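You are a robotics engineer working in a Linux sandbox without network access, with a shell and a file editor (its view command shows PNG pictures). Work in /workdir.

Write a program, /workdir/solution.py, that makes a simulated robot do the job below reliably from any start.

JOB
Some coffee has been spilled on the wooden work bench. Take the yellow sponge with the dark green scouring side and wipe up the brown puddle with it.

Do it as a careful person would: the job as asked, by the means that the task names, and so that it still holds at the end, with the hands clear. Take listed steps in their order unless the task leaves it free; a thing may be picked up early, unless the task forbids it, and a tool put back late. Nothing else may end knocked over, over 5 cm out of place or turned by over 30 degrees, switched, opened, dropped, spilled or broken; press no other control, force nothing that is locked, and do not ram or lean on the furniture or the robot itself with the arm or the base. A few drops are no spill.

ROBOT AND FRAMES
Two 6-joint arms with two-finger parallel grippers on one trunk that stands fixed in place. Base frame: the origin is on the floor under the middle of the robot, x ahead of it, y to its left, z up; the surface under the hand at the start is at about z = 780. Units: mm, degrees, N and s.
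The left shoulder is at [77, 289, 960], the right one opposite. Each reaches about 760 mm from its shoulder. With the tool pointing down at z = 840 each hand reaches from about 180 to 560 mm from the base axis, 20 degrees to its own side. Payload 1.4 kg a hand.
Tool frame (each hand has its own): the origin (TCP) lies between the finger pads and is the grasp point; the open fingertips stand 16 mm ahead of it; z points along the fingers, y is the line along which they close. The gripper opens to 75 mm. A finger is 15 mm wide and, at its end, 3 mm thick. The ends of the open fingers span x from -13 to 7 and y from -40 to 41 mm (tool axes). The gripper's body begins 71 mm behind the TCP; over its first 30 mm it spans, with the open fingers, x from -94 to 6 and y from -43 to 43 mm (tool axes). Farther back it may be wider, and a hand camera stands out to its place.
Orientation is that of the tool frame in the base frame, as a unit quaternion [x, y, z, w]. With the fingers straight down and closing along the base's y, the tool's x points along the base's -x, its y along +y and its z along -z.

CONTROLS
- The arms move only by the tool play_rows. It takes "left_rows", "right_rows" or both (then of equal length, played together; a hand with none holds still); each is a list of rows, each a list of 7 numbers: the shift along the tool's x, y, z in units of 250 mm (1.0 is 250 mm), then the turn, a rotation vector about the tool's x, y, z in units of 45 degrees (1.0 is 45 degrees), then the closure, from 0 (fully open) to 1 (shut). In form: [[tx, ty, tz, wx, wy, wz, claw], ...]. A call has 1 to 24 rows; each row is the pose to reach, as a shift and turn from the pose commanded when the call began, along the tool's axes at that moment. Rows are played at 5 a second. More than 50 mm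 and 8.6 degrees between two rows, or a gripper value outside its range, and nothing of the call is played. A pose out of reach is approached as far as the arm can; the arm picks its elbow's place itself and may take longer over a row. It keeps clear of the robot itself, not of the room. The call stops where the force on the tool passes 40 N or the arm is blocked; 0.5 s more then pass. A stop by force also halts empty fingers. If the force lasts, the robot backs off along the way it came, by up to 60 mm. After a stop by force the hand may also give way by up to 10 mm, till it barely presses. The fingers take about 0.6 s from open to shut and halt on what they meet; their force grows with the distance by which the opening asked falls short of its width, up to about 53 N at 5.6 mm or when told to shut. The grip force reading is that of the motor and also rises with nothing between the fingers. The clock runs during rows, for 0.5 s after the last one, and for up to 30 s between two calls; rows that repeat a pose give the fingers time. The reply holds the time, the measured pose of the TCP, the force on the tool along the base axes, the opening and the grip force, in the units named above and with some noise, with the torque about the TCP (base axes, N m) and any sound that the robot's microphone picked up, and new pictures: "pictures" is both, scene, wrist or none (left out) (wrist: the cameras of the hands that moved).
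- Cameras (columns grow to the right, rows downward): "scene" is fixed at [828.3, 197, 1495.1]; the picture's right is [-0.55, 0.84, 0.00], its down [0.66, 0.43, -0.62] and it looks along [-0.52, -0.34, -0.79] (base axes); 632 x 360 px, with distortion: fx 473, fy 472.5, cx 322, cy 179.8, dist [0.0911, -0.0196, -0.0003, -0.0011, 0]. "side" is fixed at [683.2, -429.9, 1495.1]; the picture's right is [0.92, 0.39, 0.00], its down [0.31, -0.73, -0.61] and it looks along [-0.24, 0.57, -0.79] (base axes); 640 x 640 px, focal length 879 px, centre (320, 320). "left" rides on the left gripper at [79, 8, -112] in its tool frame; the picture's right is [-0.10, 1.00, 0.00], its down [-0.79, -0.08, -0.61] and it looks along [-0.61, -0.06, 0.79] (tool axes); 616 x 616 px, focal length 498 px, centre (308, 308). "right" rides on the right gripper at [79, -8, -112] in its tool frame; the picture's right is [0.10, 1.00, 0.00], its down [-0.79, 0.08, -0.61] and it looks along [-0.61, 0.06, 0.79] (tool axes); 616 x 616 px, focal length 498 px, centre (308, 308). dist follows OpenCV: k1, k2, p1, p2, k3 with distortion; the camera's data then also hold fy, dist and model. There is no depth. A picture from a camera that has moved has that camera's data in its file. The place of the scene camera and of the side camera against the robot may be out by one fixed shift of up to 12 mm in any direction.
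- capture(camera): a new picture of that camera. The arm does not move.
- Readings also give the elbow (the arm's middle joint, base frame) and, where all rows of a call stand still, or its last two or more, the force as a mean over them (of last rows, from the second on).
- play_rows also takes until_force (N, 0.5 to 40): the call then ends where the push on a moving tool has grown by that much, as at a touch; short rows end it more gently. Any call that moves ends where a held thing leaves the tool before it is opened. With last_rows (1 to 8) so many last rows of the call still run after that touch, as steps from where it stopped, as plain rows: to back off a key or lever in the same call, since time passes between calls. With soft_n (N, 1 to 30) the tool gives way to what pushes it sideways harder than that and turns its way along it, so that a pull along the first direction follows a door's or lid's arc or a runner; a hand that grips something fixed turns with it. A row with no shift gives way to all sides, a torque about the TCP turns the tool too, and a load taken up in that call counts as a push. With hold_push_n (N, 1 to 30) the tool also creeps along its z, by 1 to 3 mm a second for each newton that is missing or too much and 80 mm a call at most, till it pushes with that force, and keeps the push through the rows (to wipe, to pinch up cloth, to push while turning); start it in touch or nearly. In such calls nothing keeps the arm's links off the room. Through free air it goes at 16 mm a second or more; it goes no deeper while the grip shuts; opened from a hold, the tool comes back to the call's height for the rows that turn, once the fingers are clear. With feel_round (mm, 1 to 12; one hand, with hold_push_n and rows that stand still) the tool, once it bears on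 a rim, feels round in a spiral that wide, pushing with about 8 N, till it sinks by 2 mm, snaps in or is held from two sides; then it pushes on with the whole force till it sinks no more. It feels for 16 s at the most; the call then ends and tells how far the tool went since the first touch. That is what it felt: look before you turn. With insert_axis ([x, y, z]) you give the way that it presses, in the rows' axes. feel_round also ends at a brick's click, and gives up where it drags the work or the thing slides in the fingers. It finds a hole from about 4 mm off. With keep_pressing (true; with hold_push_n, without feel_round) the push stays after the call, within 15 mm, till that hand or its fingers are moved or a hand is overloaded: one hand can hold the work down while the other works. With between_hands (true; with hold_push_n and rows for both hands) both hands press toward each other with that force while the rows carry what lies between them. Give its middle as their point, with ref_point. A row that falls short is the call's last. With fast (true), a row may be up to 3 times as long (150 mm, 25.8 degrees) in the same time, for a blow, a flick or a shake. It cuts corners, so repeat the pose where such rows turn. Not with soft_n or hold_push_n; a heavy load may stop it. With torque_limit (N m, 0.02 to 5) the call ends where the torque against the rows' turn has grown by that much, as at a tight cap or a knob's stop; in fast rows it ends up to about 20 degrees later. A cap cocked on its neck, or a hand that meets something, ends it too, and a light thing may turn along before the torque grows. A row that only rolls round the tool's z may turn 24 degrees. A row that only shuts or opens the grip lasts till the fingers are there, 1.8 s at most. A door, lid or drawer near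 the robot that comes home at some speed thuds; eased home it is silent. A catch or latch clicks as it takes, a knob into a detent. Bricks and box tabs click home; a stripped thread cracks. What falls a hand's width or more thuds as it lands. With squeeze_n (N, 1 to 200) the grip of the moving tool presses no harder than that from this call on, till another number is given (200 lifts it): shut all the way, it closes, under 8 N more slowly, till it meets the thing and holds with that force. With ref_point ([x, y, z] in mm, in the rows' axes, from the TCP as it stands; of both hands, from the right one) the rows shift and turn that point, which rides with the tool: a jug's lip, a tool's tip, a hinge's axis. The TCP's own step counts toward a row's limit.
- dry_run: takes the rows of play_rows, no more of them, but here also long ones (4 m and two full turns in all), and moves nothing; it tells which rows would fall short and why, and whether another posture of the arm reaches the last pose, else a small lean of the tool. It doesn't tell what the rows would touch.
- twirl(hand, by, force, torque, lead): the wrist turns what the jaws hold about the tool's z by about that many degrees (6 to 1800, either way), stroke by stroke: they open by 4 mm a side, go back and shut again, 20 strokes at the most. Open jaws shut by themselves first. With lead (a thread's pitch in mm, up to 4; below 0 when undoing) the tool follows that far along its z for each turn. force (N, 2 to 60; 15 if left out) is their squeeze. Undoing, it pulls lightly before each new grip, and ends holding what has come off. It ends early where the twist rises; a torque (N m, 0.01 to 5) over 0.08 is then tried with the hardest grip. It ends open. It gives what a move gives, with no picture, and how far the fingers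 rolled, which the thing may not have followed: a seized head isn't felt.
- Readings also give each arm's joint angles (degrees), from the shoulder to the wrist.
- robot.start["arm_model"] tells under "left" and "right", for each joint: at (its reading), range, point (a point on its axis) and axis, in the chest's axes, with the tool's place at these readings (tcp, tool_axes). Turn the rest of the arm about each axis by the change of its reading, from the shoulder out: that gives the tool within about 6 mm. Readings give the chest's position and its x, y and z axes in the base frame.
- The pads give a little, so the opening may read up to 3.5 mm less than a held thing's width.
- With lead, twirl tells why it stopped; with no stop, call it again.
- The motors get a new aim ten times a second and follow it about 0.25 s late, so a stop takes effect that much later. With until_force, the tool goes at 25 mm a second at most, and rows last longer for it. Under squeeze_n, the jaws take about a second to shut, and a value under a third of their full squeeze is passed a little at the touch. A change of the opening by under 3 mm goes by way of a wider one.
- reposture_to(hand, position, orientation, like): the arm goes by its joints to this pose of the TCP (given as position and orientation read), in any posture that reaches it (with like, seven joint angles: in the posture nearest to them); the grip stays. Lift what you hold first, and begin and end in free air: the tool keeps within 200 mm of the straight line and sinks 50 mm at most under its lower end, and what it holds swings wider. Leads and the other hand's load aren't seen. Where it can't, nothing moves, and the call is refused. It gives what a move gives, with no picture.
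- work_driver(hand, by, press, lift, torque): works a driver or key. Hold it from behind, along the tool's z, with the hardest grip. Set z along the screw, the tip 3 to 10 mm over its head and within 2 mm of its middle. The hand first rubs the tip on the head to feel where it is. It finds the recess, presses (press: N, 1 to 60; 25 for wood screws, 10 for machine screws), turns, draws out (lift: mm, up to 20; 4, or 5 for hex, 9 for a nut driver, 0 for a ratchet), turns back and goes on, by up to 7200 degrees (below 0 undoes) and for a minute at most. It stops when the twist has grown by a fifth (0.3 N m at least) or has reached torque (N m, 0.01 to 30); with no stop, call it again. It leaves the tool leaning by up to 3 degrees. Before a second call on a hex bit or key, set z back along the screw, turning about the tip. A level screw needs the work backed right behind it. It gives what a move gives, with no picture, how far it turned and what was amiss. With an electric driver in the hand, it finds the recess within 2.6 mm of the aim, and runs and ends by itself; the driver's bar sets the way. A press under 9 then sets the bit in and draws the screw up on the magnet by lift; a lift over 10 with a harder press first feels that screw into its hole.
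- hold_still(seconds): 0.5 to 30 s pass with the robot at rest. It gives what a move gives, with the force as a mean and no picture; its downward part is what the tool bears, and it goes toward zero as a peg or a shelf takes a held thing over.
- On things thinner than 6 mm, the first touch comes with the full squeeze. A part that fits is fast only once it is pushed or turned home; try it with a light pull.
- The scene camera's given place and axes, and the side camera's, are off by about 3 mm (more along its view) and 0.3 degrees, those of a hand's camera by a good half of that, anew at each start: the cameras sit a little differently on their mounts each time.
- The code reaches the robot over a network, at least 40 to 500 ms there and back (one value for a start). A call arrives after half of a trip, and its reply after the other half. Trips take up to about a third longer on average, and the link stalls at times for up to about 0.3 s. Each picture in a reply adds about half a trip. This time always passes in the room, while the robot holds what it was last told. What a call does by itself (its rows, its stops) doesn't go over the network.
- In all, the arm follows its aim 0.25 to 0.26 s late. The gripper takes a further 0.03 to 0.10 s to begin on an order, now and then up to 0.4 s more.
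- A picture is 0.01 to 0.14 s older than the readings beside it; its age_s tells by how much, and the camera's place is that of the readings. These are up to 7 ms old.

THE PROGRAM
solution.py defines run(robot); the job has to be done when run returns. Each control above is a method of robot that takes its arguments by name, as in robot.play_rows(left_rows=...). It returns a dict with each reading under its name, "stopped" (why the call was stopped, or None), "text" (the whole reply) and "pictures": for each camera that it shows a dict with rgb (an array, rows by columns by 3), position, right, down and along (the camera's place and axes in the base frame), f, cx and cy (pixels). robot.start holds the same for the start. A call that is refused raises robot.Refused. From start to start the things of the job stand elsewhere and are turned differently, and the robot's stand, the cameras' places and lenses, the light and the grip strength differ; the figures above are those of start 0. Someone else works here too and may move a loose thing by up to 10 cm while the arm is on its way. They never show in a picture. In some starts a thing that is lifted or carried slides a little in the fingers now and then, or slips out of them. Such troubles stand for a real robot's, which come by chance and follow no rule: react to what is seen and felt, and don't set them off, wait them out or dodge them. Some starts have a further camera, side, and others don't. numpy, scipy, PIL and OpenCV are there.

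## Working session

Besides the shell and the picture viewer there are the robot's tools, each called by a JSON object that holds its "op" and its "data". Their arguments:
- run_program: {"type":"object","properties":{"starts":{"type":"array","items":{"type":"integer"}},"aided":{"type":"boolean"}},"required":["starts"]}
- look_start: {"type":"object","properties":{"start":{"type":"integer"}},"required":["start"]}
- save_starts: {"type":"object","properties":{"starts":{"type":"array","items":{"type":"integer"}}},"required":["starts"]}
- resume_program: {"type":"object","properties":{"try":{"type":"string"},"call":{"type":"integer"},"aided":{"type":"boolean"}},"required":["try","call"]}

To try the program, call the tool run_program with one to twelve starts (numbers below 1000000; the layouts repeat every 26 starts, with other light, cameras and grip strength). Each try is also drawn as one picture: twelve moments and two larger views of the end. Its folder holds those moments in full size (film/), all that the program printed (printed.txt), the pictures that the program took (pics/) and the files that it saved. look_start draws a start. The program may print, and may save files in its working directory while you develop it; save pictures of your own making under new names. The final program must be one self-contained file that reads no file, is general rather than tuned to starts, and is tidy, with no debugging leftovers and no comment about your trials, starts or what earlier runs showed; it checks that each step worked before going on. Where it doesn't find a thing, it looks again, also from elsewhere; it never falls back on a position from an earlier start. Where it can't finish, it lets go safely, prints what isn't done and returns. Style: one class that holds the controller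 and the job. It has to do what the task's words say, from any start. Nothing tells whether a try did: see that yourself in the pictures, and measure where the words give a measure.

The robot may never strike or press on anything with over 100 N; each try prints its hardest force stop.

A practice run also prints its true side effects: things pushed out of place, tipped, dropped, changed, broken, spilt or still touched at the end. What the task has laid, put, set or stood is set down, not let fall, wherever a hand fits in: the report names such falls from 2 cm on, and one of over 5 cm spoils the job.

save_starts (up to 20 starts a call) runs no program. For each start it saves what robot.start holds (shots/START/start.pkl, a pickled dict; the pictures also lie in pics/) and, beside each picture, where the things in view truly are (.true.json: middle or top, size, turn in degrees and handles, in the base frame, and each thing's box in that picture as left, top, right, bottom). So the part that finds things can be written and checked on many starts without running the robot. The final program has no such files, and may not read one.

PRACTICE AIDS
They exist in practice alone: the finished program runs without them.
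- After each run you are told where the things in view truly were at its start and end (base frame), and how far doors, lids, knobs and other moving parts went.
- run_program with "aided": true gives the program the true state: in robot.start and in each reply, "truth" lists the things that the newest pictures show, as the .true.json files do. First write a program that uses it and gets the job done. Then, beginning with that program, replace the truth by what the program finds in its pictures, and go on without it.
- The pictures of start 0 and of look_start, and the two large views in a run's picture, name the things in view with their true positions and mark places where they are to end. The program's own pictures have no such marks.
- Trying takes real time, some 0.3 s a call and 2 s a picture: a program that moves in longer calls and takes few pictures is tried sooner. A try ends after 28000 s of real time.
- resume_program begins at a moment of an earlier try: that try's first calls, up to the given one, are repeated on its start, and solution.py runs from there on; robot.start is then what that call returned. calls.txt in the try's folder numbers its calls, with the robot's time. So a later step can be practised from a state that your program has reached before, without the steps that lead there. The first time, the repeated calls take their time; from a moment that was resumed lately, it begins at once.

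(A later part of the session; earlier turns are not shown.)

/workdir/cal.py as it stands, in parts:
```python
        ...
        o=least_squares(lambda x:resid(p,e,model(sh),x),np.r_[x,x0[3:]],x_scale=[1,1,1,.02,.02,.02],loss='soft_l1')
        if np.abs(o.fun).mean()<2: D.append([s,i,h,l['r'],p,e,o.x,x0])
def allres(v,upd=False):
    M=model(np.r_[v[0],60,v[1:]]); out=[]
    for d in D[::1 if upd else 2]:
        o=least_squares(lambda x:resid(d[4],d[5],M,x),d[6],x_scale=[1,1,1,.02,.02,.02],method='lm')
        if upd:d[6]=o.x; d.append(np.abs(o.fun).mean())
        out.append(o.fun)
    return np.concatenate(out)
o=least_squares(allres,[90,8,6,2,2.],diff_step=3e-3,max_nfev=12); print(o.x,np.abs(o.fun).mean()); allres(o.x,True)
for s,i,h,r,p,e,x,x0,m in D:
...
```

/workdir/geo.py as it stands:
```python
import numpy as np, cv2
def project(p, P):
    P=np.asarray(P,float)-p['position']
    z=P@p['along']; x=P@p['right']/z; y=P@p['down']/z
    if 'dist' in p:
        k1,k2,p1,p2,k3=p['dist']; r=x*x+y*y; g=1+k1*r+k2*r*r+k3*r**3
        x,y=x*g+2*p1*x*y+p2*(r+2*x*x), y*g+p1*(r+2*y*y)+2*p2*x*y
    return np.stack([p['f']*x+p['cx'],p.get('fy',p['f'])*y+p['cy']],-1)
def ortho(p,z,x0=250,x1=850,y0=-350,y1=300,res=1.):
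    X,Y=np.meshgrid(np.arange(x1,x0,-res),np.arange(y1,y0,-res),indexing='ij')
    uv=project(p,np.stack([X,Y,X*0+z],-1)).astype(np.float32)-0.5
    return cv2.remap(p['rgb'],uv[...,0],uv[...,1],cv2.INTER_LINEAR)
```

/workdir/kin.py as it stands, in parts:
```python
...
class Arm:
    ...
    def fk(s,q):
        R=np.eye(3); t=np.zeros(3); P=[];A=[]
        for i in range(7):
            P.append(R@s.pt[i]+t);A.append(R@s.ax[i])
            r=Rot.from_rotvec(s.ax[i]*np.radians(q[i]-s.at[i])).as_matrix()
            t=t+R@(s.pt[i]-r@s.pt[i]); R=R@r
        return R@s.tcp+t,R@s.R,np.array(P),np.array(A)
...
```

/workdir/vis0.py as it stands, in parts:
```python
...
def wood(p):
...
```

```bash
cd /workdir; sed -i 's/np.r_\[v\[0\],60,v\[1:\]\]/np.r_[v[0],WW,v[1:]]/; s/^sh=.*/import sys; WW=float(sys.argv[1]); sh=np.array([88.46,60,7.9,7,2.3,2.2])*WW\/60; D=[]/; s/np.abs(o.fun).mean()<2/np.abs(o.fun).mean()<.25/; s/\[90,8,6,2,2.\]/np.delete(sh,1)/' cal.py; for w in 64 65; do python3 cal.py $w | grep -E '^\[|^1. (1|3|27|29) '; done
```

```text
[94.61  8.43  6.61  1.59  1.6 ] 0.14200821612558392
16 1 [457.9 -43.9 903.6] tcp err [-0.2  7.8  4. ] rot [ 2.3 -3.2 -2. ] 0.14
16 3 [548.2 -42.6 853.9] tcp err [-1.   7.8  3.9] rot [ 1.9 -3.3 -1.8] 0.14
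16 27 [400.4 -45.6 857.2] tcp err [0.8 8.5 3.3] rot [ 2.2 -2.9 -1.9] 0.13
16 29 [301.3 -41.3 856. ] tcp err [ 0.  10.9  2.7] rot [ 2.7 -2.6 -1.8] 0.2
12 1 [449.   29.1 903.6] tcp err [  4.8  15.  -11.3] rot [4.4 2.4 0.6] 0.13
12 3 [539.8  24.4 856.7] tcp err [  3.8  13.  -10.3] rot [3.5 2.8 0.3] 0.16
12 27 [405.7  30.4 852.8] tcp err [  8.    3.2 -10.2] rot [4.2 2.6 5.9] 0.12
12 29 [309.8  30.2 855.4] tcp err [11.3 -1.6 -9.9] rot [4.8 1.6 5.5] 0.15
13 1 [387.4  31.7 905. ] tcp err [-2.8 -9.4  6.9] rot [-1.9 -3.9  1.3] 0.11
13 3 [472.5  34.3 850.9] tcp err [-2.8 -8.6  7.8] rot [-1.5 -3.9  1.1] 0.13
13 27 [446.6  37.7 852. ] tcp err [-1.8 -6.9  9. ] rot [-1.4 -3.4  1.5] 0.14
[96.08  8.56  6.71  1.62  1.62] 0.14200821916998088
16 1 [457.9 -43.9 903.6] tcp err [-4.1  7.9  6.1] rot [ 2.3 -3.2 -2. ] 0.14
16 3 [548.2 -42.6 853.9] tcp err [-3.6  7.9  5.3] rot [ 1.9 -3.3 -1.8] 0.14
16 27 [400.4 -45.6 857.2] tcp err [-4.   8.6  4.8] rot [ 2.2 -2.9 -1.9] 0.13
16 29 [301.3 -41.3 856. ] tcp err [-6.3 11.1  4.2] rot [ 2.7 -2.6 -1.8] 0.2
12 1 [449.   29.1 903.6] tcp err [ 1.1 15.2 -9.2] rot [4.4 2.4 0.6] 0.13
12 3 [539.8  24.4 856.7] tcp err [ 1.5 13.  -8.9] rot [3.5 2.8 0.3] 0.16
12 27 [405.7  30.4 852.8] tcp err [ 3.6  3.1 -8.9] rot [4.2 2.6 5.9] 0.12
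12 29 [309.8  30.2 855.4] tcp err [ 5.5 -1.8 -8.5] rot [4.8 1.6 5.5] 0.15
13 1 [387.4  31.7 905. ] tcp err [-6.8 -9.4  9.1] rot [-1.9 -3.9  1.3] 0.11
13 3 [472.5  34.3 850.9] tcp err [-5.4 -8.6  9.2] rot [-1.5 -3.9  1.1] 0.13
13 27 [446.6  37.7 852. ] tcp err [-4.8 -6.5 10.3] rot [-1.4 -3.4  1.5] 0.14
```

```bash
cd /workdir; cat cal.py - > cal2.py <<'E'
from kin import *
print('----')
for S in (16,12,13):
    DD=[d for d in D if d[0]==S and (S!=12 or d[1]<7)]; h=DD[0][2]
    st=pickle.load(open(f'shots/{S}/start.pkl','rb')); A=Arm(st['arm_model'][h],np.array(st['chest position']))
    Js=[];es=[]
    for s,i,h,r,p,e,x,x0,m in DD:
        E=Rot.from_rotvec(x0[3:])*Rot.from_rotvec(x[3:]).inv(); tcp=np.array(r[h+'_position'])
        es.append(np.r_[E.apply(tcp-x[:3])+x0[:3]-tcp,np.degrees(E.as_rotvec())])
        pp,R,P,ax=A.fk(r[h+'_joint angles']); Js.append(np.vstack([np.cross(ax,pp-P).T*np.pi/180,ax.T]))
    w=np.array([1,1,1,4,4,4])/1.5
    J=np.vstack([j*w[:,None] for j in Js[:3]]+[np.eye(7)/3]); dq=np.linalg.lstsq(J,np.r_[np.concatenate([e*w for e in es[:3]]),np.zeros(7)],rcond=None)[0]
    print(S,'dq',dq)
    for d,j,e in zip(DD,Js,es):
        if d[1]<4 or d[1]>17: print(d[1],(e-j@dq).round(1))
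E
python3 cal2.py 64.1 | sed -n '/----/,$p'
```

```text
----
16 dq [ 1.1  -2.04 -0.    3.55 -4.38  1.46  2.7 ]
1 [ 0.7  0.7  1.4  0.1 -0.2 -0.1]
2 [-0.5  0.5 -0.3  0.  -0.   0.1]
3 [-1.6 -1.8 -1.3  0.1 -0.2  0.1]
18 [ 0.2  0.4  2.2 -0.1 -0.1  0.3]
19 [ 2.8  0.5  1.3  0.   0.1 -0. ]
20 [ 0.3  1.2  1.1  0.1 -0.3  0.1]
22 [ 1.5  0.3  2.4 -0.1  0.1  0.1]
23 [ 1.7  0.5  1.7 -0.   0.1  0.2]
25 [ 0.7  1.3  0.2 -0.1  0.1  0.3]
26 [ 2.9  1.3  0.5  0.   0.  -0.1]
27 [ 2.6  3.3  1.3 -0.2  0.2 -0.1]
28 [ 2.6  5.3  2.1 -0.1  0.2 -0.1]
29 [ 1.7  7.8  2.7 -0.3  0.2 -0.1]
12 dq [-1.05  2.98 -0.   -3.55  4.28  1.14 -1.39]
1 [-0.2  2.5 -2.7  0.5  0.1  0.2]
2 [ 0.5 -0.7  0.3 -0.   0.2  0. ]
3 [ 1.8 -2.9  2.5 -0.1  0.2 -0.1]
13 dq [ 1.86 -2.33 -0.    2.98 -3.76  2.44  2.41]
1 [-0.1 -1.2  1.   0.  -0.1  0.1]
2 [-0.5 -0.8  0.2 -0.1 -0.1 -0. ]
3 [-0.5  2.4 -1.2 -0.1 -0.1 -0.1]
18 [ 0.6  3.1 -1.8 -0.2  0.2  0.2]
20 [-0.5  0.5 -0.4 -0.  -0.4 -0.3]
21 [-1.3  0.2 -1.1 -0.4 -0.1 -0.2]
22 [ 1.4  1.4 -0.2  0.1 -0.   0.1]
24 [-0.9  0.7 -0.  -0.3 -0.5 -0.2]
26 [-0.   3.  -0.2  0.  -0.7 -0.2]
27 [ 1.7  2.2  0.4  0.1 -0.2 -0. ]
```

```bash
cd /workdir; python3 - <<'E'
import pickle,json,numpy as np,cv2
from geo import *
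from scipy.spatial.transform import Rotation as Rot
np.set_printoptions(precision=2,suppress=True)
ims=[]
for s in (0,3,7,14,20,25):
  for h in ('left','right'):
    d=pickle.load(open(f'shots/{s}/start.pkl','rb')); p=d['pictures'][h]
    R=Rot.from_quat(d[h+'_orientation']).as_matrix(); t=np.array(d[h+'_position'])
    print(s,h,R.T@(p['position']-t),(R.T@p['right']).round(3).tolist(),(R.T@p['along']).round(3).tolist())
    im=cv2.resize((255*(p['rgb'][200:340,130:490,::-1]/255.)**.6).astype(np.uint8),None,fx=2,fy=2)
    for y in (-37.5,37.5):
        for x,z in ((0,16),(0,0),(7,0),(-7,0),(7,16),(-7,16)):
            uv=(project(p,t+R@[x,y,z])-[130,200])*2
            cv2.circle(im,tuple(uv.astype(int).tolist()),2,(0,255,0) if x==0 else (0,0,255),-1)
    ims.append(im)
cv2.imwrite('pics/t.png',np.vstack([np.hstack(ims[i:i+2]) for i in range(0,12,2)]))
E
```

```text
0 left [  78.15    6.91 -112.29] [-0.099, 0.995, -0.001] [-0.61, -0.059, 0.79]
0 right [  78.59   -7.37 -111.86] [0.095, 0.995, 0.001] [-0.611, 0.058, 0.79]
3 left [  78.35    9.09 -111.85] [-0.096, 0.995, 0.002] [-0.609, -0.06, 0.791]
3 right [  79.29   -7.19 -112.04] [0.098, 0.995, -0.001] [-0.609, 0.061, 0.791]
7 left [  80.4     8.05 -111.83] [-0.099, 0.995, 0.0] [-0.609, -0.06, 0.791]
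7 right [  79.25   -8.   -112.49] [0.097, 0.995, 0.0] [-0.608, 0.059, 0.792]
14 left [  79.94    6.55 -111.94] [-0.097, 0.995, 0.001] [-0.609, -0.06, 0.791]
14 right [  78.67   -8.25 -112.16] [0.098, 0.995, 0.001] [-0.608, 0.059, 0.792]
20 left [  78.93    9.18 -111.77] [-0.096, 0.995, 0.0] [-0.611, -0.059, 0.79]
20 right [  79.41   -7.34 -112.16] [0.097, 0.995, -0.0] [-0.609, 0.06, 0.791]
25 left [  78.79    9.19 -112.09] [-0.098, 0.995, 0.0] [-0.61, -0.06, 0.79]
25 right [  79.37   -7.1  -112.19] [0.097, 0.995, 0.001] [-0.611, 0.059, 0.79]
```

View /workdir/pics/t.png

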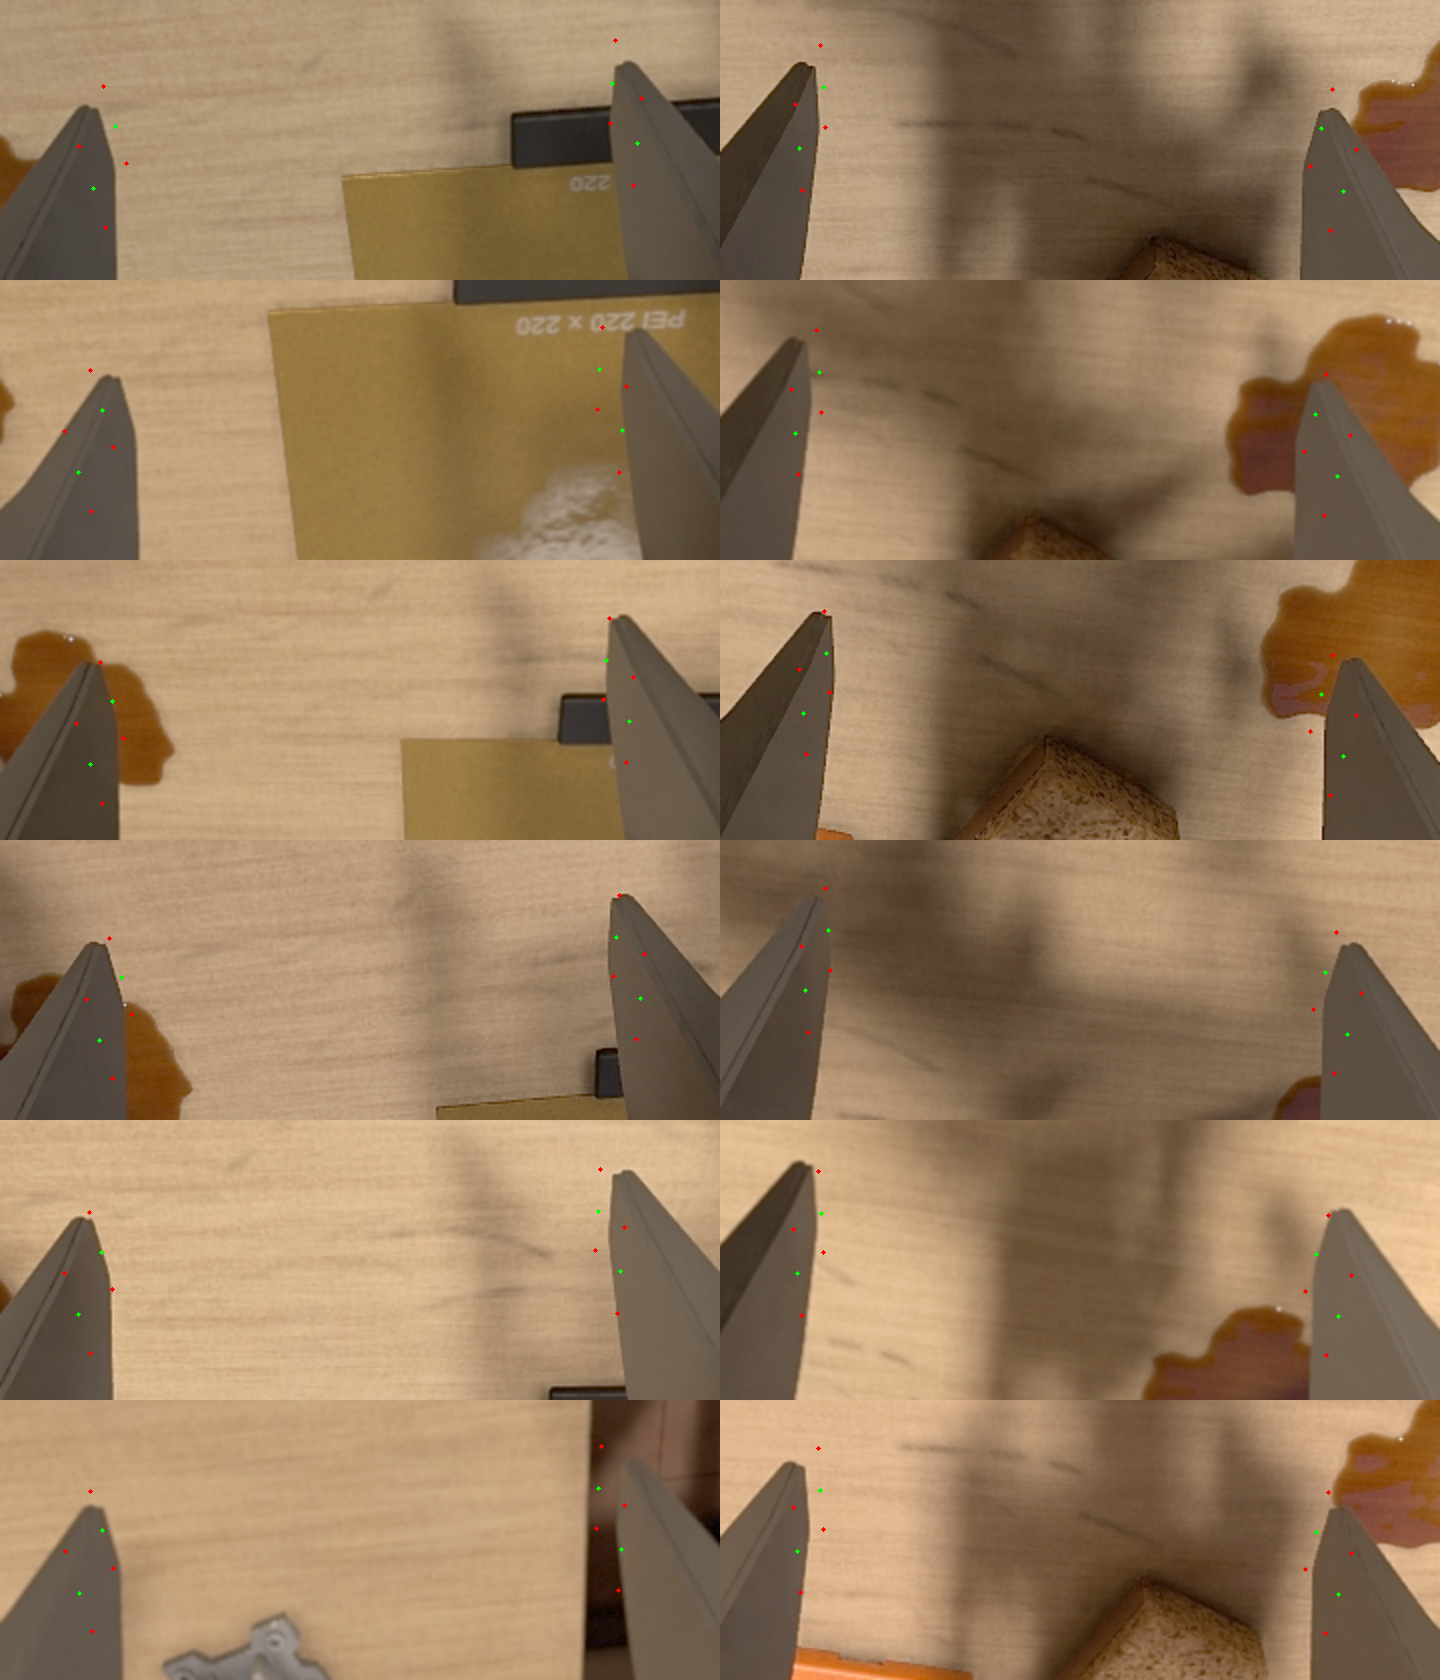

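```bash
cd /workdir; cat > fing.py <<'E'
import pickle,json,numpy as np,cv2
from geo import *
from scipy import ndimage as ndi
from scipy.optimize import minimize
from scipy.spatial.transform import Rotation as Rot
np.set_printoptions(precision=2,suppress=True,linewidth=200)
D=[]
for s in range(40):
  for h in ('left','right'):
    d=pickle.load(open(f'shots/{s}/start.pkl','rb')); p=d['pictures'][h]
    R=Rot.from_quat(d[h+'_orientation']).as_matrix(); t=np.array(d[h+'_position'])
    q=dict(p,position=R.T@(p['position']-t),right=R.T@p['right'],down=R.T@p['down'],along=R.T@p['along'])
    q['L']=cv2.GaussianBlur(np.log(p['rgb'][...,0].astype(np.float32)+8),(0,0),1.2); D.append(q)
def score(q,E,sh):
    tot=0
    for sg in (1,-1):
        for k,(a,b) in enumerate(E):
            P=(a+(b-a)*np.linspace(0,1,14)[:,None])*[1,sg,1]
            uv=project(q,P[None]-sh[:,None])-.5
            o=1.5*sg*(1 if k else -1)
            f=lambda d:ndi.map_coordinates(q['L'],[uv[...,1],uv[...,0]+d],order=1)
            tot=tot+np.tanh(np.abs(f(o)-f(-o))).mean(1)
    return tot
g=np.arange(-6,6.01,.2); G=np.array(np.meshgrid(g,g)).reshape(2,-1).T
def best(q,E):
    sh=G@np.array([q['right'],q['down']]); sc=score(q,E,sh); i=sc.argmax(); return sh[i],G[i],sc[i]
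q=D[2*7]
def back(u,v,y):
    u,v=u/2+130,v/2+200; r=q['along']+q['right']*(u-308)/q['f']+q['down']*(v-308)/q['f']; return q['position']+r*(y-q['position'][1])/r[1]
E=np.array([[back(118,175,-37.5),back(120,270,-37.5)],[back(76,112,-40.5),back(30,200,-44)]])
for it in range(4):
    B=[best(q,E) for q in D]; m=np.mean([b[0] for b in B],0)*[1,0,1]
    f=lambda v:-sum(score(q,E+v.reshape(2,2,3)*np.array([[[1,0,0]]*2,[[0,1,0]]*2]),b[0][None])[0] for q,b in zip(D,B))
    v=minimize(f,np.zeros(12),method='L-BFGS-B',options=dict(eps=.05,maxiter=15)).x
    E=E+v.reshape(2,2,3)*np.array([[[1,0,0]]*2,[[0,1,0]]*2])-m
    S=np.array([b[1] for b in B]); print(E.round(1).tolist(),S[::2].mean(0),S[1::2].mean(0),S.std(0),np.abs(S).max(0),np.percentile([b[2] for b in B],[0,10,50]))
E
time python3 fing.py
```

```text
[[[-5.0, -37.5, 14.3], [-15.0, -37.5, 3.1]], [[7.5, -39.5, 13.2], [4.2, -45.1, -3.5]]] [-0.22  0.09] [-0.02  0.09] [1.37 1.65] [4.2 6. ] [0.75 1.04 1.31]
[[[-5.3, -37.5, 14.3], [-15.2, -37.5, 3.2]], [[7.6, -39.5, 13.3], [4.3, -45.2, -3.4]]] [-0.19  0.22] [ 0.02 -0.05] [1.36 1.42] [4.  3.4] [0.83 1.2  1.62]
[[[-5.3, -37.5, 14.3], [-15.3, -37.5, 3.1]], [[7.5, -39.5, 13.2], [4.2, -45.3, -3.5]]] [-0.16  0.05] [ 0.02 -0.2 ] [1.36 1.42] [4.  3.4] [0.83 1.18 1.64]
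[[[-5.4, -37.5, 14.2], [-15.3, -37.5, 3.1]], [[7.5, -39.6, 13.2], [4.2, -45.3, -3.5]]] [-0.15  0.09] [ 0.02 -0.18] [1.36 1.42] [4.  3.4] [0.83 1.19 1.64]
real	0m31.301s
user	0m30.947s
sys	0m0.407s
```

```bash
cd /workdir; cat > pud0.py <<'E'
import pickle,json,glob
from vis0 import *
from geo import *
np.set_printoptions(precision=2,suppress=True,linewidth=200)
rows={k:[] for k in ('puddle','block','cover','plate','shadow')}
for s in range(40):
    d=pickle.load(open(f'shots/{s}/start.pkl','rb')); th={}
    for f in glob.glob(f'shots/{s}/pics/*.true.json'):
        for t in json.load(open(f))['things']: th.setdefault(t['name'],t)
    for c in ('scene','side'):
        p=d['pictures'][c]; w=wood(p)
        o=cv2.GaussianBlur(ortho(p,780).astype(np.float32),(0,0),3); n=(o+3)/(w+3)
        F=np.dstack([np.log(n[...,0]),np.log(n[...,0]/n[...,1]),np.log(n[...,1]/n[...,2])])
        at=lambda x,y:F[int(850-x),int(np.clip(300-y,0,649))]
        b=th['sanding block']['centre']
        sub=F[int(850-b[0]+60):int(850-b[0]+160),int(300-b[1]-160):int(300-b[1]-60)]
        sc=cv2.blur(sub[...,1],(41,41)); i,j=np.unravel_index(sc.argmax(),sc.shape)
        rows['puddle'].append(np.median(sub[max(0,i-18):i+18,max(0,j-18):j+18].reshape(-1,3),0))
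        for k,nm in (('block','sanding block'),('cover','printed cover'),('plate','build plate')):
            if nm not in th: continue
            P=np.array(th[nm]['centre']); P[2]=th[nm]['foot_top_z'][1]
            if k=='plate':P+=[-50,-80,0]
            u,v=project(p,P).astype(int)
            if 5<u<p['rgb'].shape[1]-5 and 5<v<p['rgb'].shape[0]-5:
                m=(p['rgb'][v-4:v+5,u-4:u+5].mean((0,1))+3)/(w+3); rows[k].append(np.log([m[0],m[0]/m[1],m[1]/m[2]]))
        sub=F[int(850-b[0]+70):int(850-b[0]+140),int(300-b[1]):int(300-b[1]+80)].reshape(-1,3); sub=sub[sub[:,0]>-2.5]
        if len(sub): rows['shadow'].append(sub[np.argsort(sub[:,0])[len(sub)//20]])
for k,v in rows.items(): print(k,'\n',np.percentile(v,[0,5,50,95,100],axis=0).T)
E
python3 pud0.py
```

```text
puddle 
 [[-1.54 -1.39 -0.84 -0.58 -0.57]
 [ 0.48  0.53  0.59  0.77  0.9 ]
 [ 0.07  0.77  1.3   1.56  1.68]]
block 
 [[-1.07 -0.97 -0.59  0.12  0.14]
 [-0.17  0.05  0.13  0.21  0.21]
 [-0.28  0.07  0.15  0.3   0.33]]
cover 
 [[-1.18 -0.46  0.19  0.26  0.33]
 [-0.15  0.26  0.48  0.56  0.66]
 [-0.23  0.03  0.37  0.63  0.93]]
plate 
 [[-2.54 -0.53  0.1   0.45  0.52]
 [-0.31 -0.22  0.07  0.12  0.14]
 [-0.34 -0.04  0.49  0.66  0.9 ]]
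shadow 
 [[-1.98 -1.58 -1.13 -0.66 -0.12]
 [-0.13 -0.01  0.13  0.2   0.24]
 [-0.29 -0.06  0.19  0.3   0.39]]
```

```bash
cd /workdir; cat > core.py <<'E'
"""Take the sponge, wipe up the coffee puddle with it and lay it down again."""
from collections import namedtuple

import cv2
import numpy as np
from scipy import ndimage
from scipy.optimize import least_squares
from scipy.spatial.transform import Rotation

Pose = namedtuple("Pose", "p R")
Place = namedtuple("Place", "xy yaw")

SIDE = {"left": 1, "right": -1}
UP = np.array([0.0, 0.0, 1.0])
BENCH_Z = 780.0
FULL_GAP = 75.0
SPONGE = np.array([94.8, 64.1, 32.0])
PAD_THICKNESS, PAD_CORNER, PAD_BEVEL = 6.6, 8.4, 1.6
FINGER_EDGES = np.array([[[-5.3, 37.5, 14.3], [-15.3, 37.5, 3.1]],
                         [[7.5, 39.5, 13.2], [4.2, 45.3, -3.5]]])


def turn_z(degrees):
    return Rotation.from_euler("z", degrees, degrees=True).as_matrix()


def tool_axes(yaw, lean=0.0, bank=0.0):
    return Rotation.from_euler("ZXY", [yaw, bank, 180 - lean], degrees=True).as_matrix()


def bearing(vector):
    return np.degrees(np.arctan2(vector[1], vector[0]))


def wrap(angle, period=360):
    return (angle + period / 2) % period - period / 2


def project(picture, points):
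    rays = np.asarray(points, float) - picture["position"]
    depth = np.maximum(rays @ picture["along"], 1.0)
    x = np.clip(rays @ picture["right"] / depth, -1.5, 1.5)
    y = np.clip(rays @ picture["down"] / depth, -1.5, 1.5)
    k1, k2, p1, p2, k3 = picture.get("dist", np.zeros(5))
    r2 = x * x + y * y
    gain = 1 + r2 * (k1 + r2 * (k2 + r2 * k3))
    u = x * gain + 2 * p1 * x * y + p2 * (r2 + 2 * x * x)
    v = y * gain + 2 * p2 * x * y + p1 * (r2 + 2 * y * y)
    return np.stack([picture["f"] * u + picture["cx"],
                     picture.get("fy", picture["f"]) * v + picture["cy"]], -1) - 0.5


def cast(picture, pixels, z):
    lens = np.array([[picture["f"], 0, picture["cx"]],
                     [0, picture.get("fy", picture["f"]), picture["cy"]], [0, 0, 1]])
    flat = cv2.undistortPoints(np.asarray(pixels, float).reshape(-1, 1, 2) + 0.5, lens,
                               np.array(picture.get("dist", np.zeros(5)), float))[:, 0]
    rays = flat @ np.array([picture["right"], picture["down"]]) + picture["along"]
    return picture["position"] + rays * (z - picture["position"][2]) / np.minimum(rays[:, 2:], -1e-3)


def inside(picture, pixels, border=0):
    rows, columns = picture["rgb"].shape[:2]
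    return np.all((pixels >= border) & (pixels <= np.array([columns, rows]) - 1 - border), -1)


def against_wood(picture):
    x, y = np.mgrid[250:750:6, -350:250:6].reshape(2, -1)
    pixels = project(picture, np.c_[x, y, np.full(len(x), BENCH_Z)])
    u, v = pixels[inside(picture, pixels)].astype(int).T
    rgb = picture["rgb"].astype(np.float32) + 1
    colours = rgb[v, u]
    red, yellow = np.log(colours[:, :2] / colours[:, 1:]).T
    colours = colours[(red > 0.05) & (red < 0.75) & (yellow > 0.15) & (yellow < 0.8) & (colours[:, 0] > 70)]
    return rgb / (np.median(colours, 0) if len(colours) > 30 else np.float32([160, 115, 75]))


def pad_model():
    points = []
    for inset, z in ((0, -PAD_THICKNESS), (0, -PAD_BEVEL), (0.3 * PAD_BEVEL, -0.3 * PAD_BEVEL), (PAD_BEVEL, 0)):
        for quarter, signs in enumerate(((1, 1), (-1, 1), (-1, -1), (1, -1))):
            for angle in np.radians(np.linspace(0, 90, 5) + 90 * quarter):
                arc = (PAD_CORNER - inset) * np.array([np.cos(angle), np.sin(angle)])
                points.append([*((SPONGE[:2] / 2 - PAD_CORNER) * signs + arc), z])
    return np.array(points)


PAD = pad_model()


def green_mask(colours):
    r, g, b = cv2.split(cv2.GaussianBlur(colours, (0, 0), 1.0))
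    mask = ((g - r) > 0.2 * (g + r + 0.02)) & (g > 0.75 * b)
    return cv2.morphologyEx(mask.astype(np.uint8), cv2.MORPH_OPEN, np.ones((3, 3)))


def pad_outline(picture):
    colours = against_wood(picture)
    contours, _ = cv2.findContours(green_mask(colours), cv2.RETR_EXTERNAL, cv2.CHAIN_APPROX_NONE)
    contour = max(contours, key=cv2.contourArea, default=None)
    if contour is None or cv2.contourArea(contour) < 200:
        return None
    edge = ndimage.gaussian_filter1d(contour[:, 0].astype(float), 2, axis=0, mode="wrap")
    normal = (np.roll(edge, -4, 0) - np.roll(edge, 4, 0))[:, ::-1] * [-1, 1]
    normal /= np.linalg.norm(normal, axis=1, keepdims=True) + 1e-9
    probes = edge[:, None] + normal[:, None] * np.arange(-4, 4.1, 0.5)[:, None]
    redness = cv2.GaussianBlur(colours[..., 0] - 0.6 * colours[..., 1], (0, 0), 0.8)
    profile = ndimage.map_coordinates(redness, [probes[..., 1], probes[..., 0]], order=1, mode="nearest")
    inner = profile[:, :2].mean(1, keepdims=True)
    rise = profile[:, -2:].mean(1, keepdims=True) - inner
    keep = inside(picture, edge, 5) & (rise[:, 0] > 0.03)
    share = np.clip((profile - inner) / np.maximum(rise, 1e-3), 0, 1).mean(1, keepdims=True)
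    edge = (edge + normal * (0.5 - share) * 8.5)[keep]
    return edge[::max(1, len(edge) // 150)] if len(edge) > 40 else None


def outside_pad(picture, pose, pixels):
    corners = project(picture, PAD @ pose.R.T + pose.p)
    hull = corners[cv2.convexHull(corners.astype(np.float32), returnPoints=False)[:, 0]]
    normal = (np.roll(hull, -1, 0) - hull)[:, ::-1] * [1, -1]
    normal /= np.linalg.norm(normal, axis=1, keepdims=True) + 1e-12
    return (pixels @ normal.T - (hull * normal).sum(1)).max(1)


def top_of(place):
    return Pose(np.r_[place.xy, BENCH_Z + SPONGE[2]], turn_z(place.yaw))


def fit_flat(picture):
    edge = pad_outline(picture)
    if edge is None:
        return None
    middle = cast(picture, edge, BENCH_Z + SPONGE[2]).mean(0)[:2]
    fits = [least_squares(lambda v: outside_pad(picture, top_of(Place(v[:2], v[2])), edge),
                          [*middle, yaw], loss="cauchy", max_nfev=40) for yaw in (-60, 1, 60)]
    fit = min(fits, key=lambda f: f.cost)
    return Place(fit.x[:2], wrap(fit.x[2], 180)), np.mean(np.abs(fit.fun) < 1.5)


def fit_free(picture, guess):
    edge = pad_outline(picture)
    if edge is None:
        return None

    def pose(v):
        return Pose(guess.p + v[:3], Rotation.from_euler("zxy", v[3:], degrees=True).as_matrix() @ guess.R)

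    def misfit(v, stiff):
        return np.r_[outside_pad(picture, pose(v), edge), stiff * v[4:]]
    fit = least_squares(misfit, np.zeros(6), args=(10,), max_nfev=30)
    fit = least_squares(misfit, fit.x, args=(0.1,), loss="cauchy", max_nfev=40)
    return pose(fit.x), np.mean(np.abs(fit.fun) < 1.0)


class Core:
    def __init__(self, robot):
        self.robot = robot
        self.now = robot.start
        self.aim = {hand: self.read(hand) for hand in SIDE}
        self.gap = dict.fromkeys(SIDE, FULL_GAP)
        self.shift = {hand: np.zeros(3) for hand in SIDE}
        self.twist = {hand: np.eye(3) for hand in SIDE}
        self.base = {h: np.array([60, 300 * s, 960.]) for h, s in SIDE.items()}
        self.mount = {hand: self.find_mount(hand) for hand in SIDE}

    def read(self, hand):
        return Pose(np.array(self.now[hand + "_position"], float),
                    Rotation.from_quat(self.now[hand + "_orientation"]).as_matrix())

    def find_mount(self, hand):
        picture, tool = self.now["pictures"][hand], self.read(hand)
        shade = cv2.GaussianBlur(np.log(picture["rgb"][..., 0].astype(np.float32) + 8), (0, 0), 1.2)
        trials = np.mgrid[-6:6.1:0.25, -6:6.1:0.25].reshape(2, -1).T
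        shifts = trials @ np.array([picture["right"], picture["down"]])
        score = 0
        for start, end in np.r_[FINGER_EDGES, FINGER_EDGES * [1, -1, 1]]:
            u, v = project(picture, np.linspace(start, end, 14) @ tool.R.T + tool.p - shifts[:, None]).T
            left, right = (ndimage.map_coordinates(shade, [v, u + du], order=1) for du in (-1.5, 1.5))
            score += np.tanh(np.abs(left - right)).mean(0)
        return tool.R.T @ shifts[score.argmax()]

    def skew(self, hand, pose):
        swing = turn_z(bearing(pose.p - pose.R @ [44, 0, 166] - self.base[hand]))
        return swing @ self.twist[hand] @ swing.T

    def true_pose(self, hand):
        tool = self.read(hand)
        return Pose(tool.p + self.shift[hand], self.skew(hand, tool) @ tool.R)

    def as_read(self, hand, pose):
        return Pose(pose.p - self.shift[hand], self.skew(hand, pose).T @ pose.R)

    def hand_picture(self, hand):
        picture = self.now["pictures"].get(hand) or self.robot.capture(camera=hand)["pictures"][hand]
        read, true = self.read(hand), self.true_pose(hand)
        skew = true.R @ read.R.T
        position = true.p + skew @ (picture["position"] - read.p) + true.R @ self.mount[hand]
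        return dict(picture, position=position, **{k: skew @ picture[k] for k in ("right", "down", "along")})

    def calibrate(self, hand, seen, place):
        top, read, true = top_of(place), self.read(hand), self.true_pose(hand)
        fix = top.R @ seen.R.T
        swing = turn_z(bearing(read.p - read.R @ [44, 0, 166] - self.base[hand]))
        self.shift[hand] = top.p + fix @ (true.p - seen.p) - read.p
        self.twist[hand] = swing.T @ fix @ true.R @ read.R.T @ swing

    def play(self, hand, poses, pictures="none", **options):
        for first in range(0, len(poses), 24):
            part, aim = poses[first:first + 24], self.aim[hand]
            rows = [np.r_[aim.R.T @ (p - aim.p) / 250, Rotation.from_matrix(aim.R.T @ R).as_rotvec(degrees=True) / 45,
                          1 - self.gap[hand] / FULL_GAP].tolist() for p, R in part]
            self.now = self.robot.play_rows(**{hand + "_rows": rows}, **options,
                                            pictures=pictures if first + 24 >= len(poses) else "none")
            if self.now["stopped"] or "out of reach" in self.now["text"]:
                self.aim[hand] = self.read(hand)
                return False
            self.aim[hand] = part[-1]
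        return True

    def line(self, start, end, step):
        turn = Rotation.from_matrix(start.R.T @ end.R).as_rotvec(degrees=True)
        count = int(np.ceil(max(np.linalg.norm(end.p - start.p) / step, np.linalg.norm(turn) / min(7, step / 2), 0.5)))
        return [Pose(start.p + t * (end.p - start.p), start.R @ Rotation.from_rotvec(t * turn, degrees=True).as_matrix())
                for t in np.arange(1, count + 1) / count]

    def move(self, hand, pose, step=30, **options):
        return self.play(hand, self.line(self.aim[hand], self.as_read(hand, pose), step), **options)

    def nudge(self, hand, by, step=8, R=None, **options):
        aim = self.aim[hand]
        return self.play(hand, self.line(aim, Pose(aim.p + by, aim.R if R is None else R), step), **options)
E
cat > devtools.py <<'E'

import pickle, sys
np.set_printoptions(precision=1,suppress=True,linewidth=200)
class Spy:
    def __init__(s,robot):
        s._r=robot; s.start=robot.start; s.Refused=robot.Refused; s.log=[]; s.out=open('dbg.txt','w'); s.n=0
    def say(s,*a): print(f'[{s.n}]',*a,file=s.out,flush=True)
    def __getattr__(s,name):
        def f(**kw):
            r=getattr(s._r,name)(**kw); s.n+=1
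            s.log.append((name,kw,{k:v for k,v in r.items() if k!='pictures'}))
            if name=='play_rows':
                h='left' if 'left_rows' in kw else 'right'
                t=[(x['centre'],x['top_z']) for x in r.get('truth',[]) if x['name']=='sponge'] if r['pictures'] else ''
                s.say(h[0],len(kw[h+'_rows']),'t',r['time'],r[h+'_position'],'F',r[h+'_force'],'gap',r[h+'_finger_gap'],r[h+'_grip_force'],r['stopped'] or '',*[v for k,v in r.items() if 'reach' in k or 'sound' in k or 'heard' in k],*t)
            return r
        return f
    def save(s): pickle.dump(s.log,open('log.pkl','wb'))
E
cat > exp1.py <<'E'

def look(j,h,place,anchor=False):
    seen,q=fit_free(j.hand_picture(h),top_of(place))
    if not anchor: place=Place(seen.p[:2],bearing(seen.R[:,0]))
    j.calibrate(h,seen,place)
    j.robot.say('  look q',round(q,2),place.xy,round(place.yaw,1),'shift',j.shift[h],Rotation.from_matrix(j.twist[h]).as_rotvec(degrees=True),'tcp in sponge',top_of(place).R.T@(j.true_pose(h).p-top_of(place).p))
    return place
def grasp(j,h,place,lean,gap,z=-7):
    def goal(back,up): 
        t=top_of(place); return Pose(t.p+t.R@[-back,0,up],tool_axes(place.yaw,lean))
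    j.move(h,goal(110,85),pictures='both'); place=look(j,h,place,True)
    j.move(h,goal(25,50),pictures='wrist'); place=look(j,h,place)
    for k in range(5):
        g=goal(3,32); e=g.p-j.true_pose(h).p
        if abs(e@g.R[:,1])<1.5 and np.linalg.norm(e)<7: break
        j.nudge(h,e,R=j.as_read(h,g).R,pictures='wrist'); place=look(j,h,place)
    for k in range(3):
        e=(goal(3,z).p-j.true_pose(h).p)*UP
        if e[2]>-1.5: break
        j.nudge(h,e,pictures='wrist')
    s,t=j.shift[h],j.twist[h]; look(j,h,place); j.shift[h],j.twist[h]=s,t
    for g in np.arange(62,gap-1,-4):
        j.gap[h]=g; j.play(h,[j.aim[h]]*2,pictures='both' if g<gap+3 else 'none')
    return place
def run(robot):
    robot=Spy(robot); j=Core(robot); h='right'
    try:
        place,q=fit_flat(robot.start['pictures']['scene']); robot.say(place,q,j.mount)
        b=[t for t in robot.start['truth'] if t['name']=='build plate'][0]['centre']
        pud=np.array({531:[408,-45],447:[356,-97]}[int(b[0])]); gap={531:50,447:42}[int(b[0])]
        j.move('left',Pose(np.array([280,400,1000.]),tool_axes(0)),step=45)
        place=grasp(j,h,place,33,gap)
        g=j.true_pose(h); robot.say('grip at',g.p)
        j.move(h,Pose(g.p+UP*45,g.R),step=12,pictures='both')
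        A=turn_z(place.yaw); at=lambda x,y,z:Pose(np.r_[pud,g.p[2]]+A@[x,y,z],g.R)
        j.move(h,at(-70,20,35),pictures='both')
        j.move(h,at(-70,20,-12),step=10,pictures='both'); robot.say(j.true_pose(h).p-g.p)
        for x,y in ((-40,20),(-10,20),(15,20),(-60,20),(-60,-20),(15,-20),(-60,-20)):
            j.move(h,at(x,y,-12),step=8,pictures='both'); robot.say(j.true_pose(h).p-at(x,y,0).p)
            robot.capture(camera='side')
        j.move(h,at(-60,-20,45),step=12,pictures='both')
        j.move(h,at(-20,-190,45),pictures='both')
        j.move(h,at(-20,-190,-6),step=10)
        j.gap[h]=75; j.play(h,[j.aim[h]]*2,pictures='wrist')
        j.move(h,at(-20,-190,70),step=12)
        j.move(h,Pose(np.r_[pud,880],tool_axes(0)),pictures='both'); robot.capture(camera='side')
    finally: robot.save()
E
cat core.py devtools.py exp1.py > solution.py
```

```text
(no output)
```

{"op": "run_program", "data": {"starts": [16,18], "aided": true}}

```text
start 16: the program ran to its end; ended at 53 s after 35 calls; force stops 0; side effects: none; picture: runs/005_start16/film.png
truly, at the start (base frame, mm): sponge middle [579.0, -45.0, 796.0]; build plate middle [531.0, 200.0, 783.0], turned -90.0 degrees; sanding block middle [525.0, -155.0, 795.0], turned -28.0 degrees; printed cover middle [550.0, -280.0, 787.0], turned -98.0 degrees; resin gimbal plate middle [427.0, 420.0, 790.0], turned -70.0 degrees; printed bracket middle [525.0, -405.0, 793.0], turned -75.0 degrees; box of nitrile gloves middle [557.0, 430.0, 813.0], turned -90.0 degrees; bench scale tare button middle [721.0, 35.0, 799.0], slid to -0.0 (shut 0.0, open 2.0)
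truly, at the end (base frame, mm): sponge middle [387.0, -234.0, 796.0]; sanding block middle [525.0, -155.0, 795.0], turned -28.0 degrees; resin gimbal plate middle [427.0, 420.0, 790.0], turned -70.0 degrees; build plate middle [531.0, 200.0, 783.0], turned -90.0 degrees; printed cover middle [550.0, -280.0, 787.0], turned -98.0 degrees; bench scale tare button middle [721.0, 35.0, 799.0], slid to -0.0 (shut 0.0, open 2.0); box of nitrile gloves middle [557.0, 430.0, 813.0], turned -90.0 degrees; printed bracket middle [525.0, -405.0, 793.0], turned -75.0 degrees; charger start button middle [769.0, -224.0, 808.0], slid to -0.0 (shut 0.0, open 2.0); charger mode dial middle [760.0, -276.0, 808.0], turned to 0.0 degrees (shut 0.0, open 180.0); bench scale middle [807.0, 90.0, 789.0], turned -90.0 degrees
truly, parts that move: bench scale tare button slides from 0 (shut) to 2 (open) mm: -0 at the start, -0 to -0 on the way, -0 at the end; charger start button slides from 0 (shut) to 2 (open) mm: -0 at the start, -0 to -0 on the way, -0 at the end; charger mode dial turns from 0 (shut) to 180 (open) degrees: 0 at the start, 0 to 0 on the way, 0 at the end

start 18: the program ran to its end; ended at 46 s after 36 calls; force stops 0; side effects: none; picture: runs/005_start18/film.png
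truly, at the start (base frame, mm): sponge middle [524.0, -11.0, 796.0]; sanding block middle [475.0, -205.0, 795.0], turned -28.0 degrees; build plate middle [447.0, 150.0, 783.0], turned -90.0 degrees; printed cover middle [500.0, -330.0, 787.0], turned -98.0 degrees; resin gimbal plate middle [343.0, 370.0, 790.0], turned -70.0 degrees; printed bracket middle [475.0, -455.0, 793.0], turned -75.0 degrees; box of nitrile gloves middle [473.0, 380.0, 813.0], turned -90.0 degrees; bench scale tare button middle [637.0, -15.0, 799.0], slid to -0.0 (shut 0.0, open 2.0); printed bracket middle [560.0, -500.0, 793.0], turned -35.0 degrees; wash tub middle [613.0, 370.0, 825.0], turned -90.0 degrees; charger start button middle [719.0, -274.0, 808.0], slid to -0.0 (shut 0.0, open 2.0)
truly, at the end (base frame, mm): sponge middle [300.0, -329.0, 796.0]; sanding block middle [475.0, -205.0, 795.0], turned -28.0 degrees; resin gimbal plate middle [343.0, 370.0, 790.0], turned -70.0 degrees; printed cover middle [500.0, -330.0, 787.0], turned -98.0 degrees; box of nitrile gloves middle [473.0, 380.0, 813.0], turned -90.0 degrees; build plate middle [447.0, 150.0, 783.0], turned -90.0 degrees; bench scale tare button middle [637.0, -15.0, 799.0], slid to -0.0 (shut 0.0, open 2.0); printed bracket middle [475.0, -455.0, 793.0], turned -75.0 degrees; wash tub middle [613.0, 370.0, 825.0], turned -90.0 degrees; charger start button middle [719.0, -274.0, 808.0], slid to -0.0 (shut 0.0, open 2.0); charger mode dial middle [710.0, -326.0, 808.0], turned to 0.0 degrees (shut 0.0, open 180.0); bench scale middle [723.0, 40.0, 789.0], turned -90.0 degrees; printed bracket middle [560.0, -500.0, 793.0], turned -35.0 degrees
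truly, parts that move: bench scale tare button slides from 0 (shut) to 2 (open) mm: -0 at the start, -0 to -0 on the way, -0 at the end; charger start button slides from 0 (shut) to 2 (open) mm: -0 at the start, -0 to -0 on the way, -0 at the end; charger mode dial turns from 0 (shut) to 180 (open) degrees: 0 at the start, 0 to 0 on the way, 0 at the end
```

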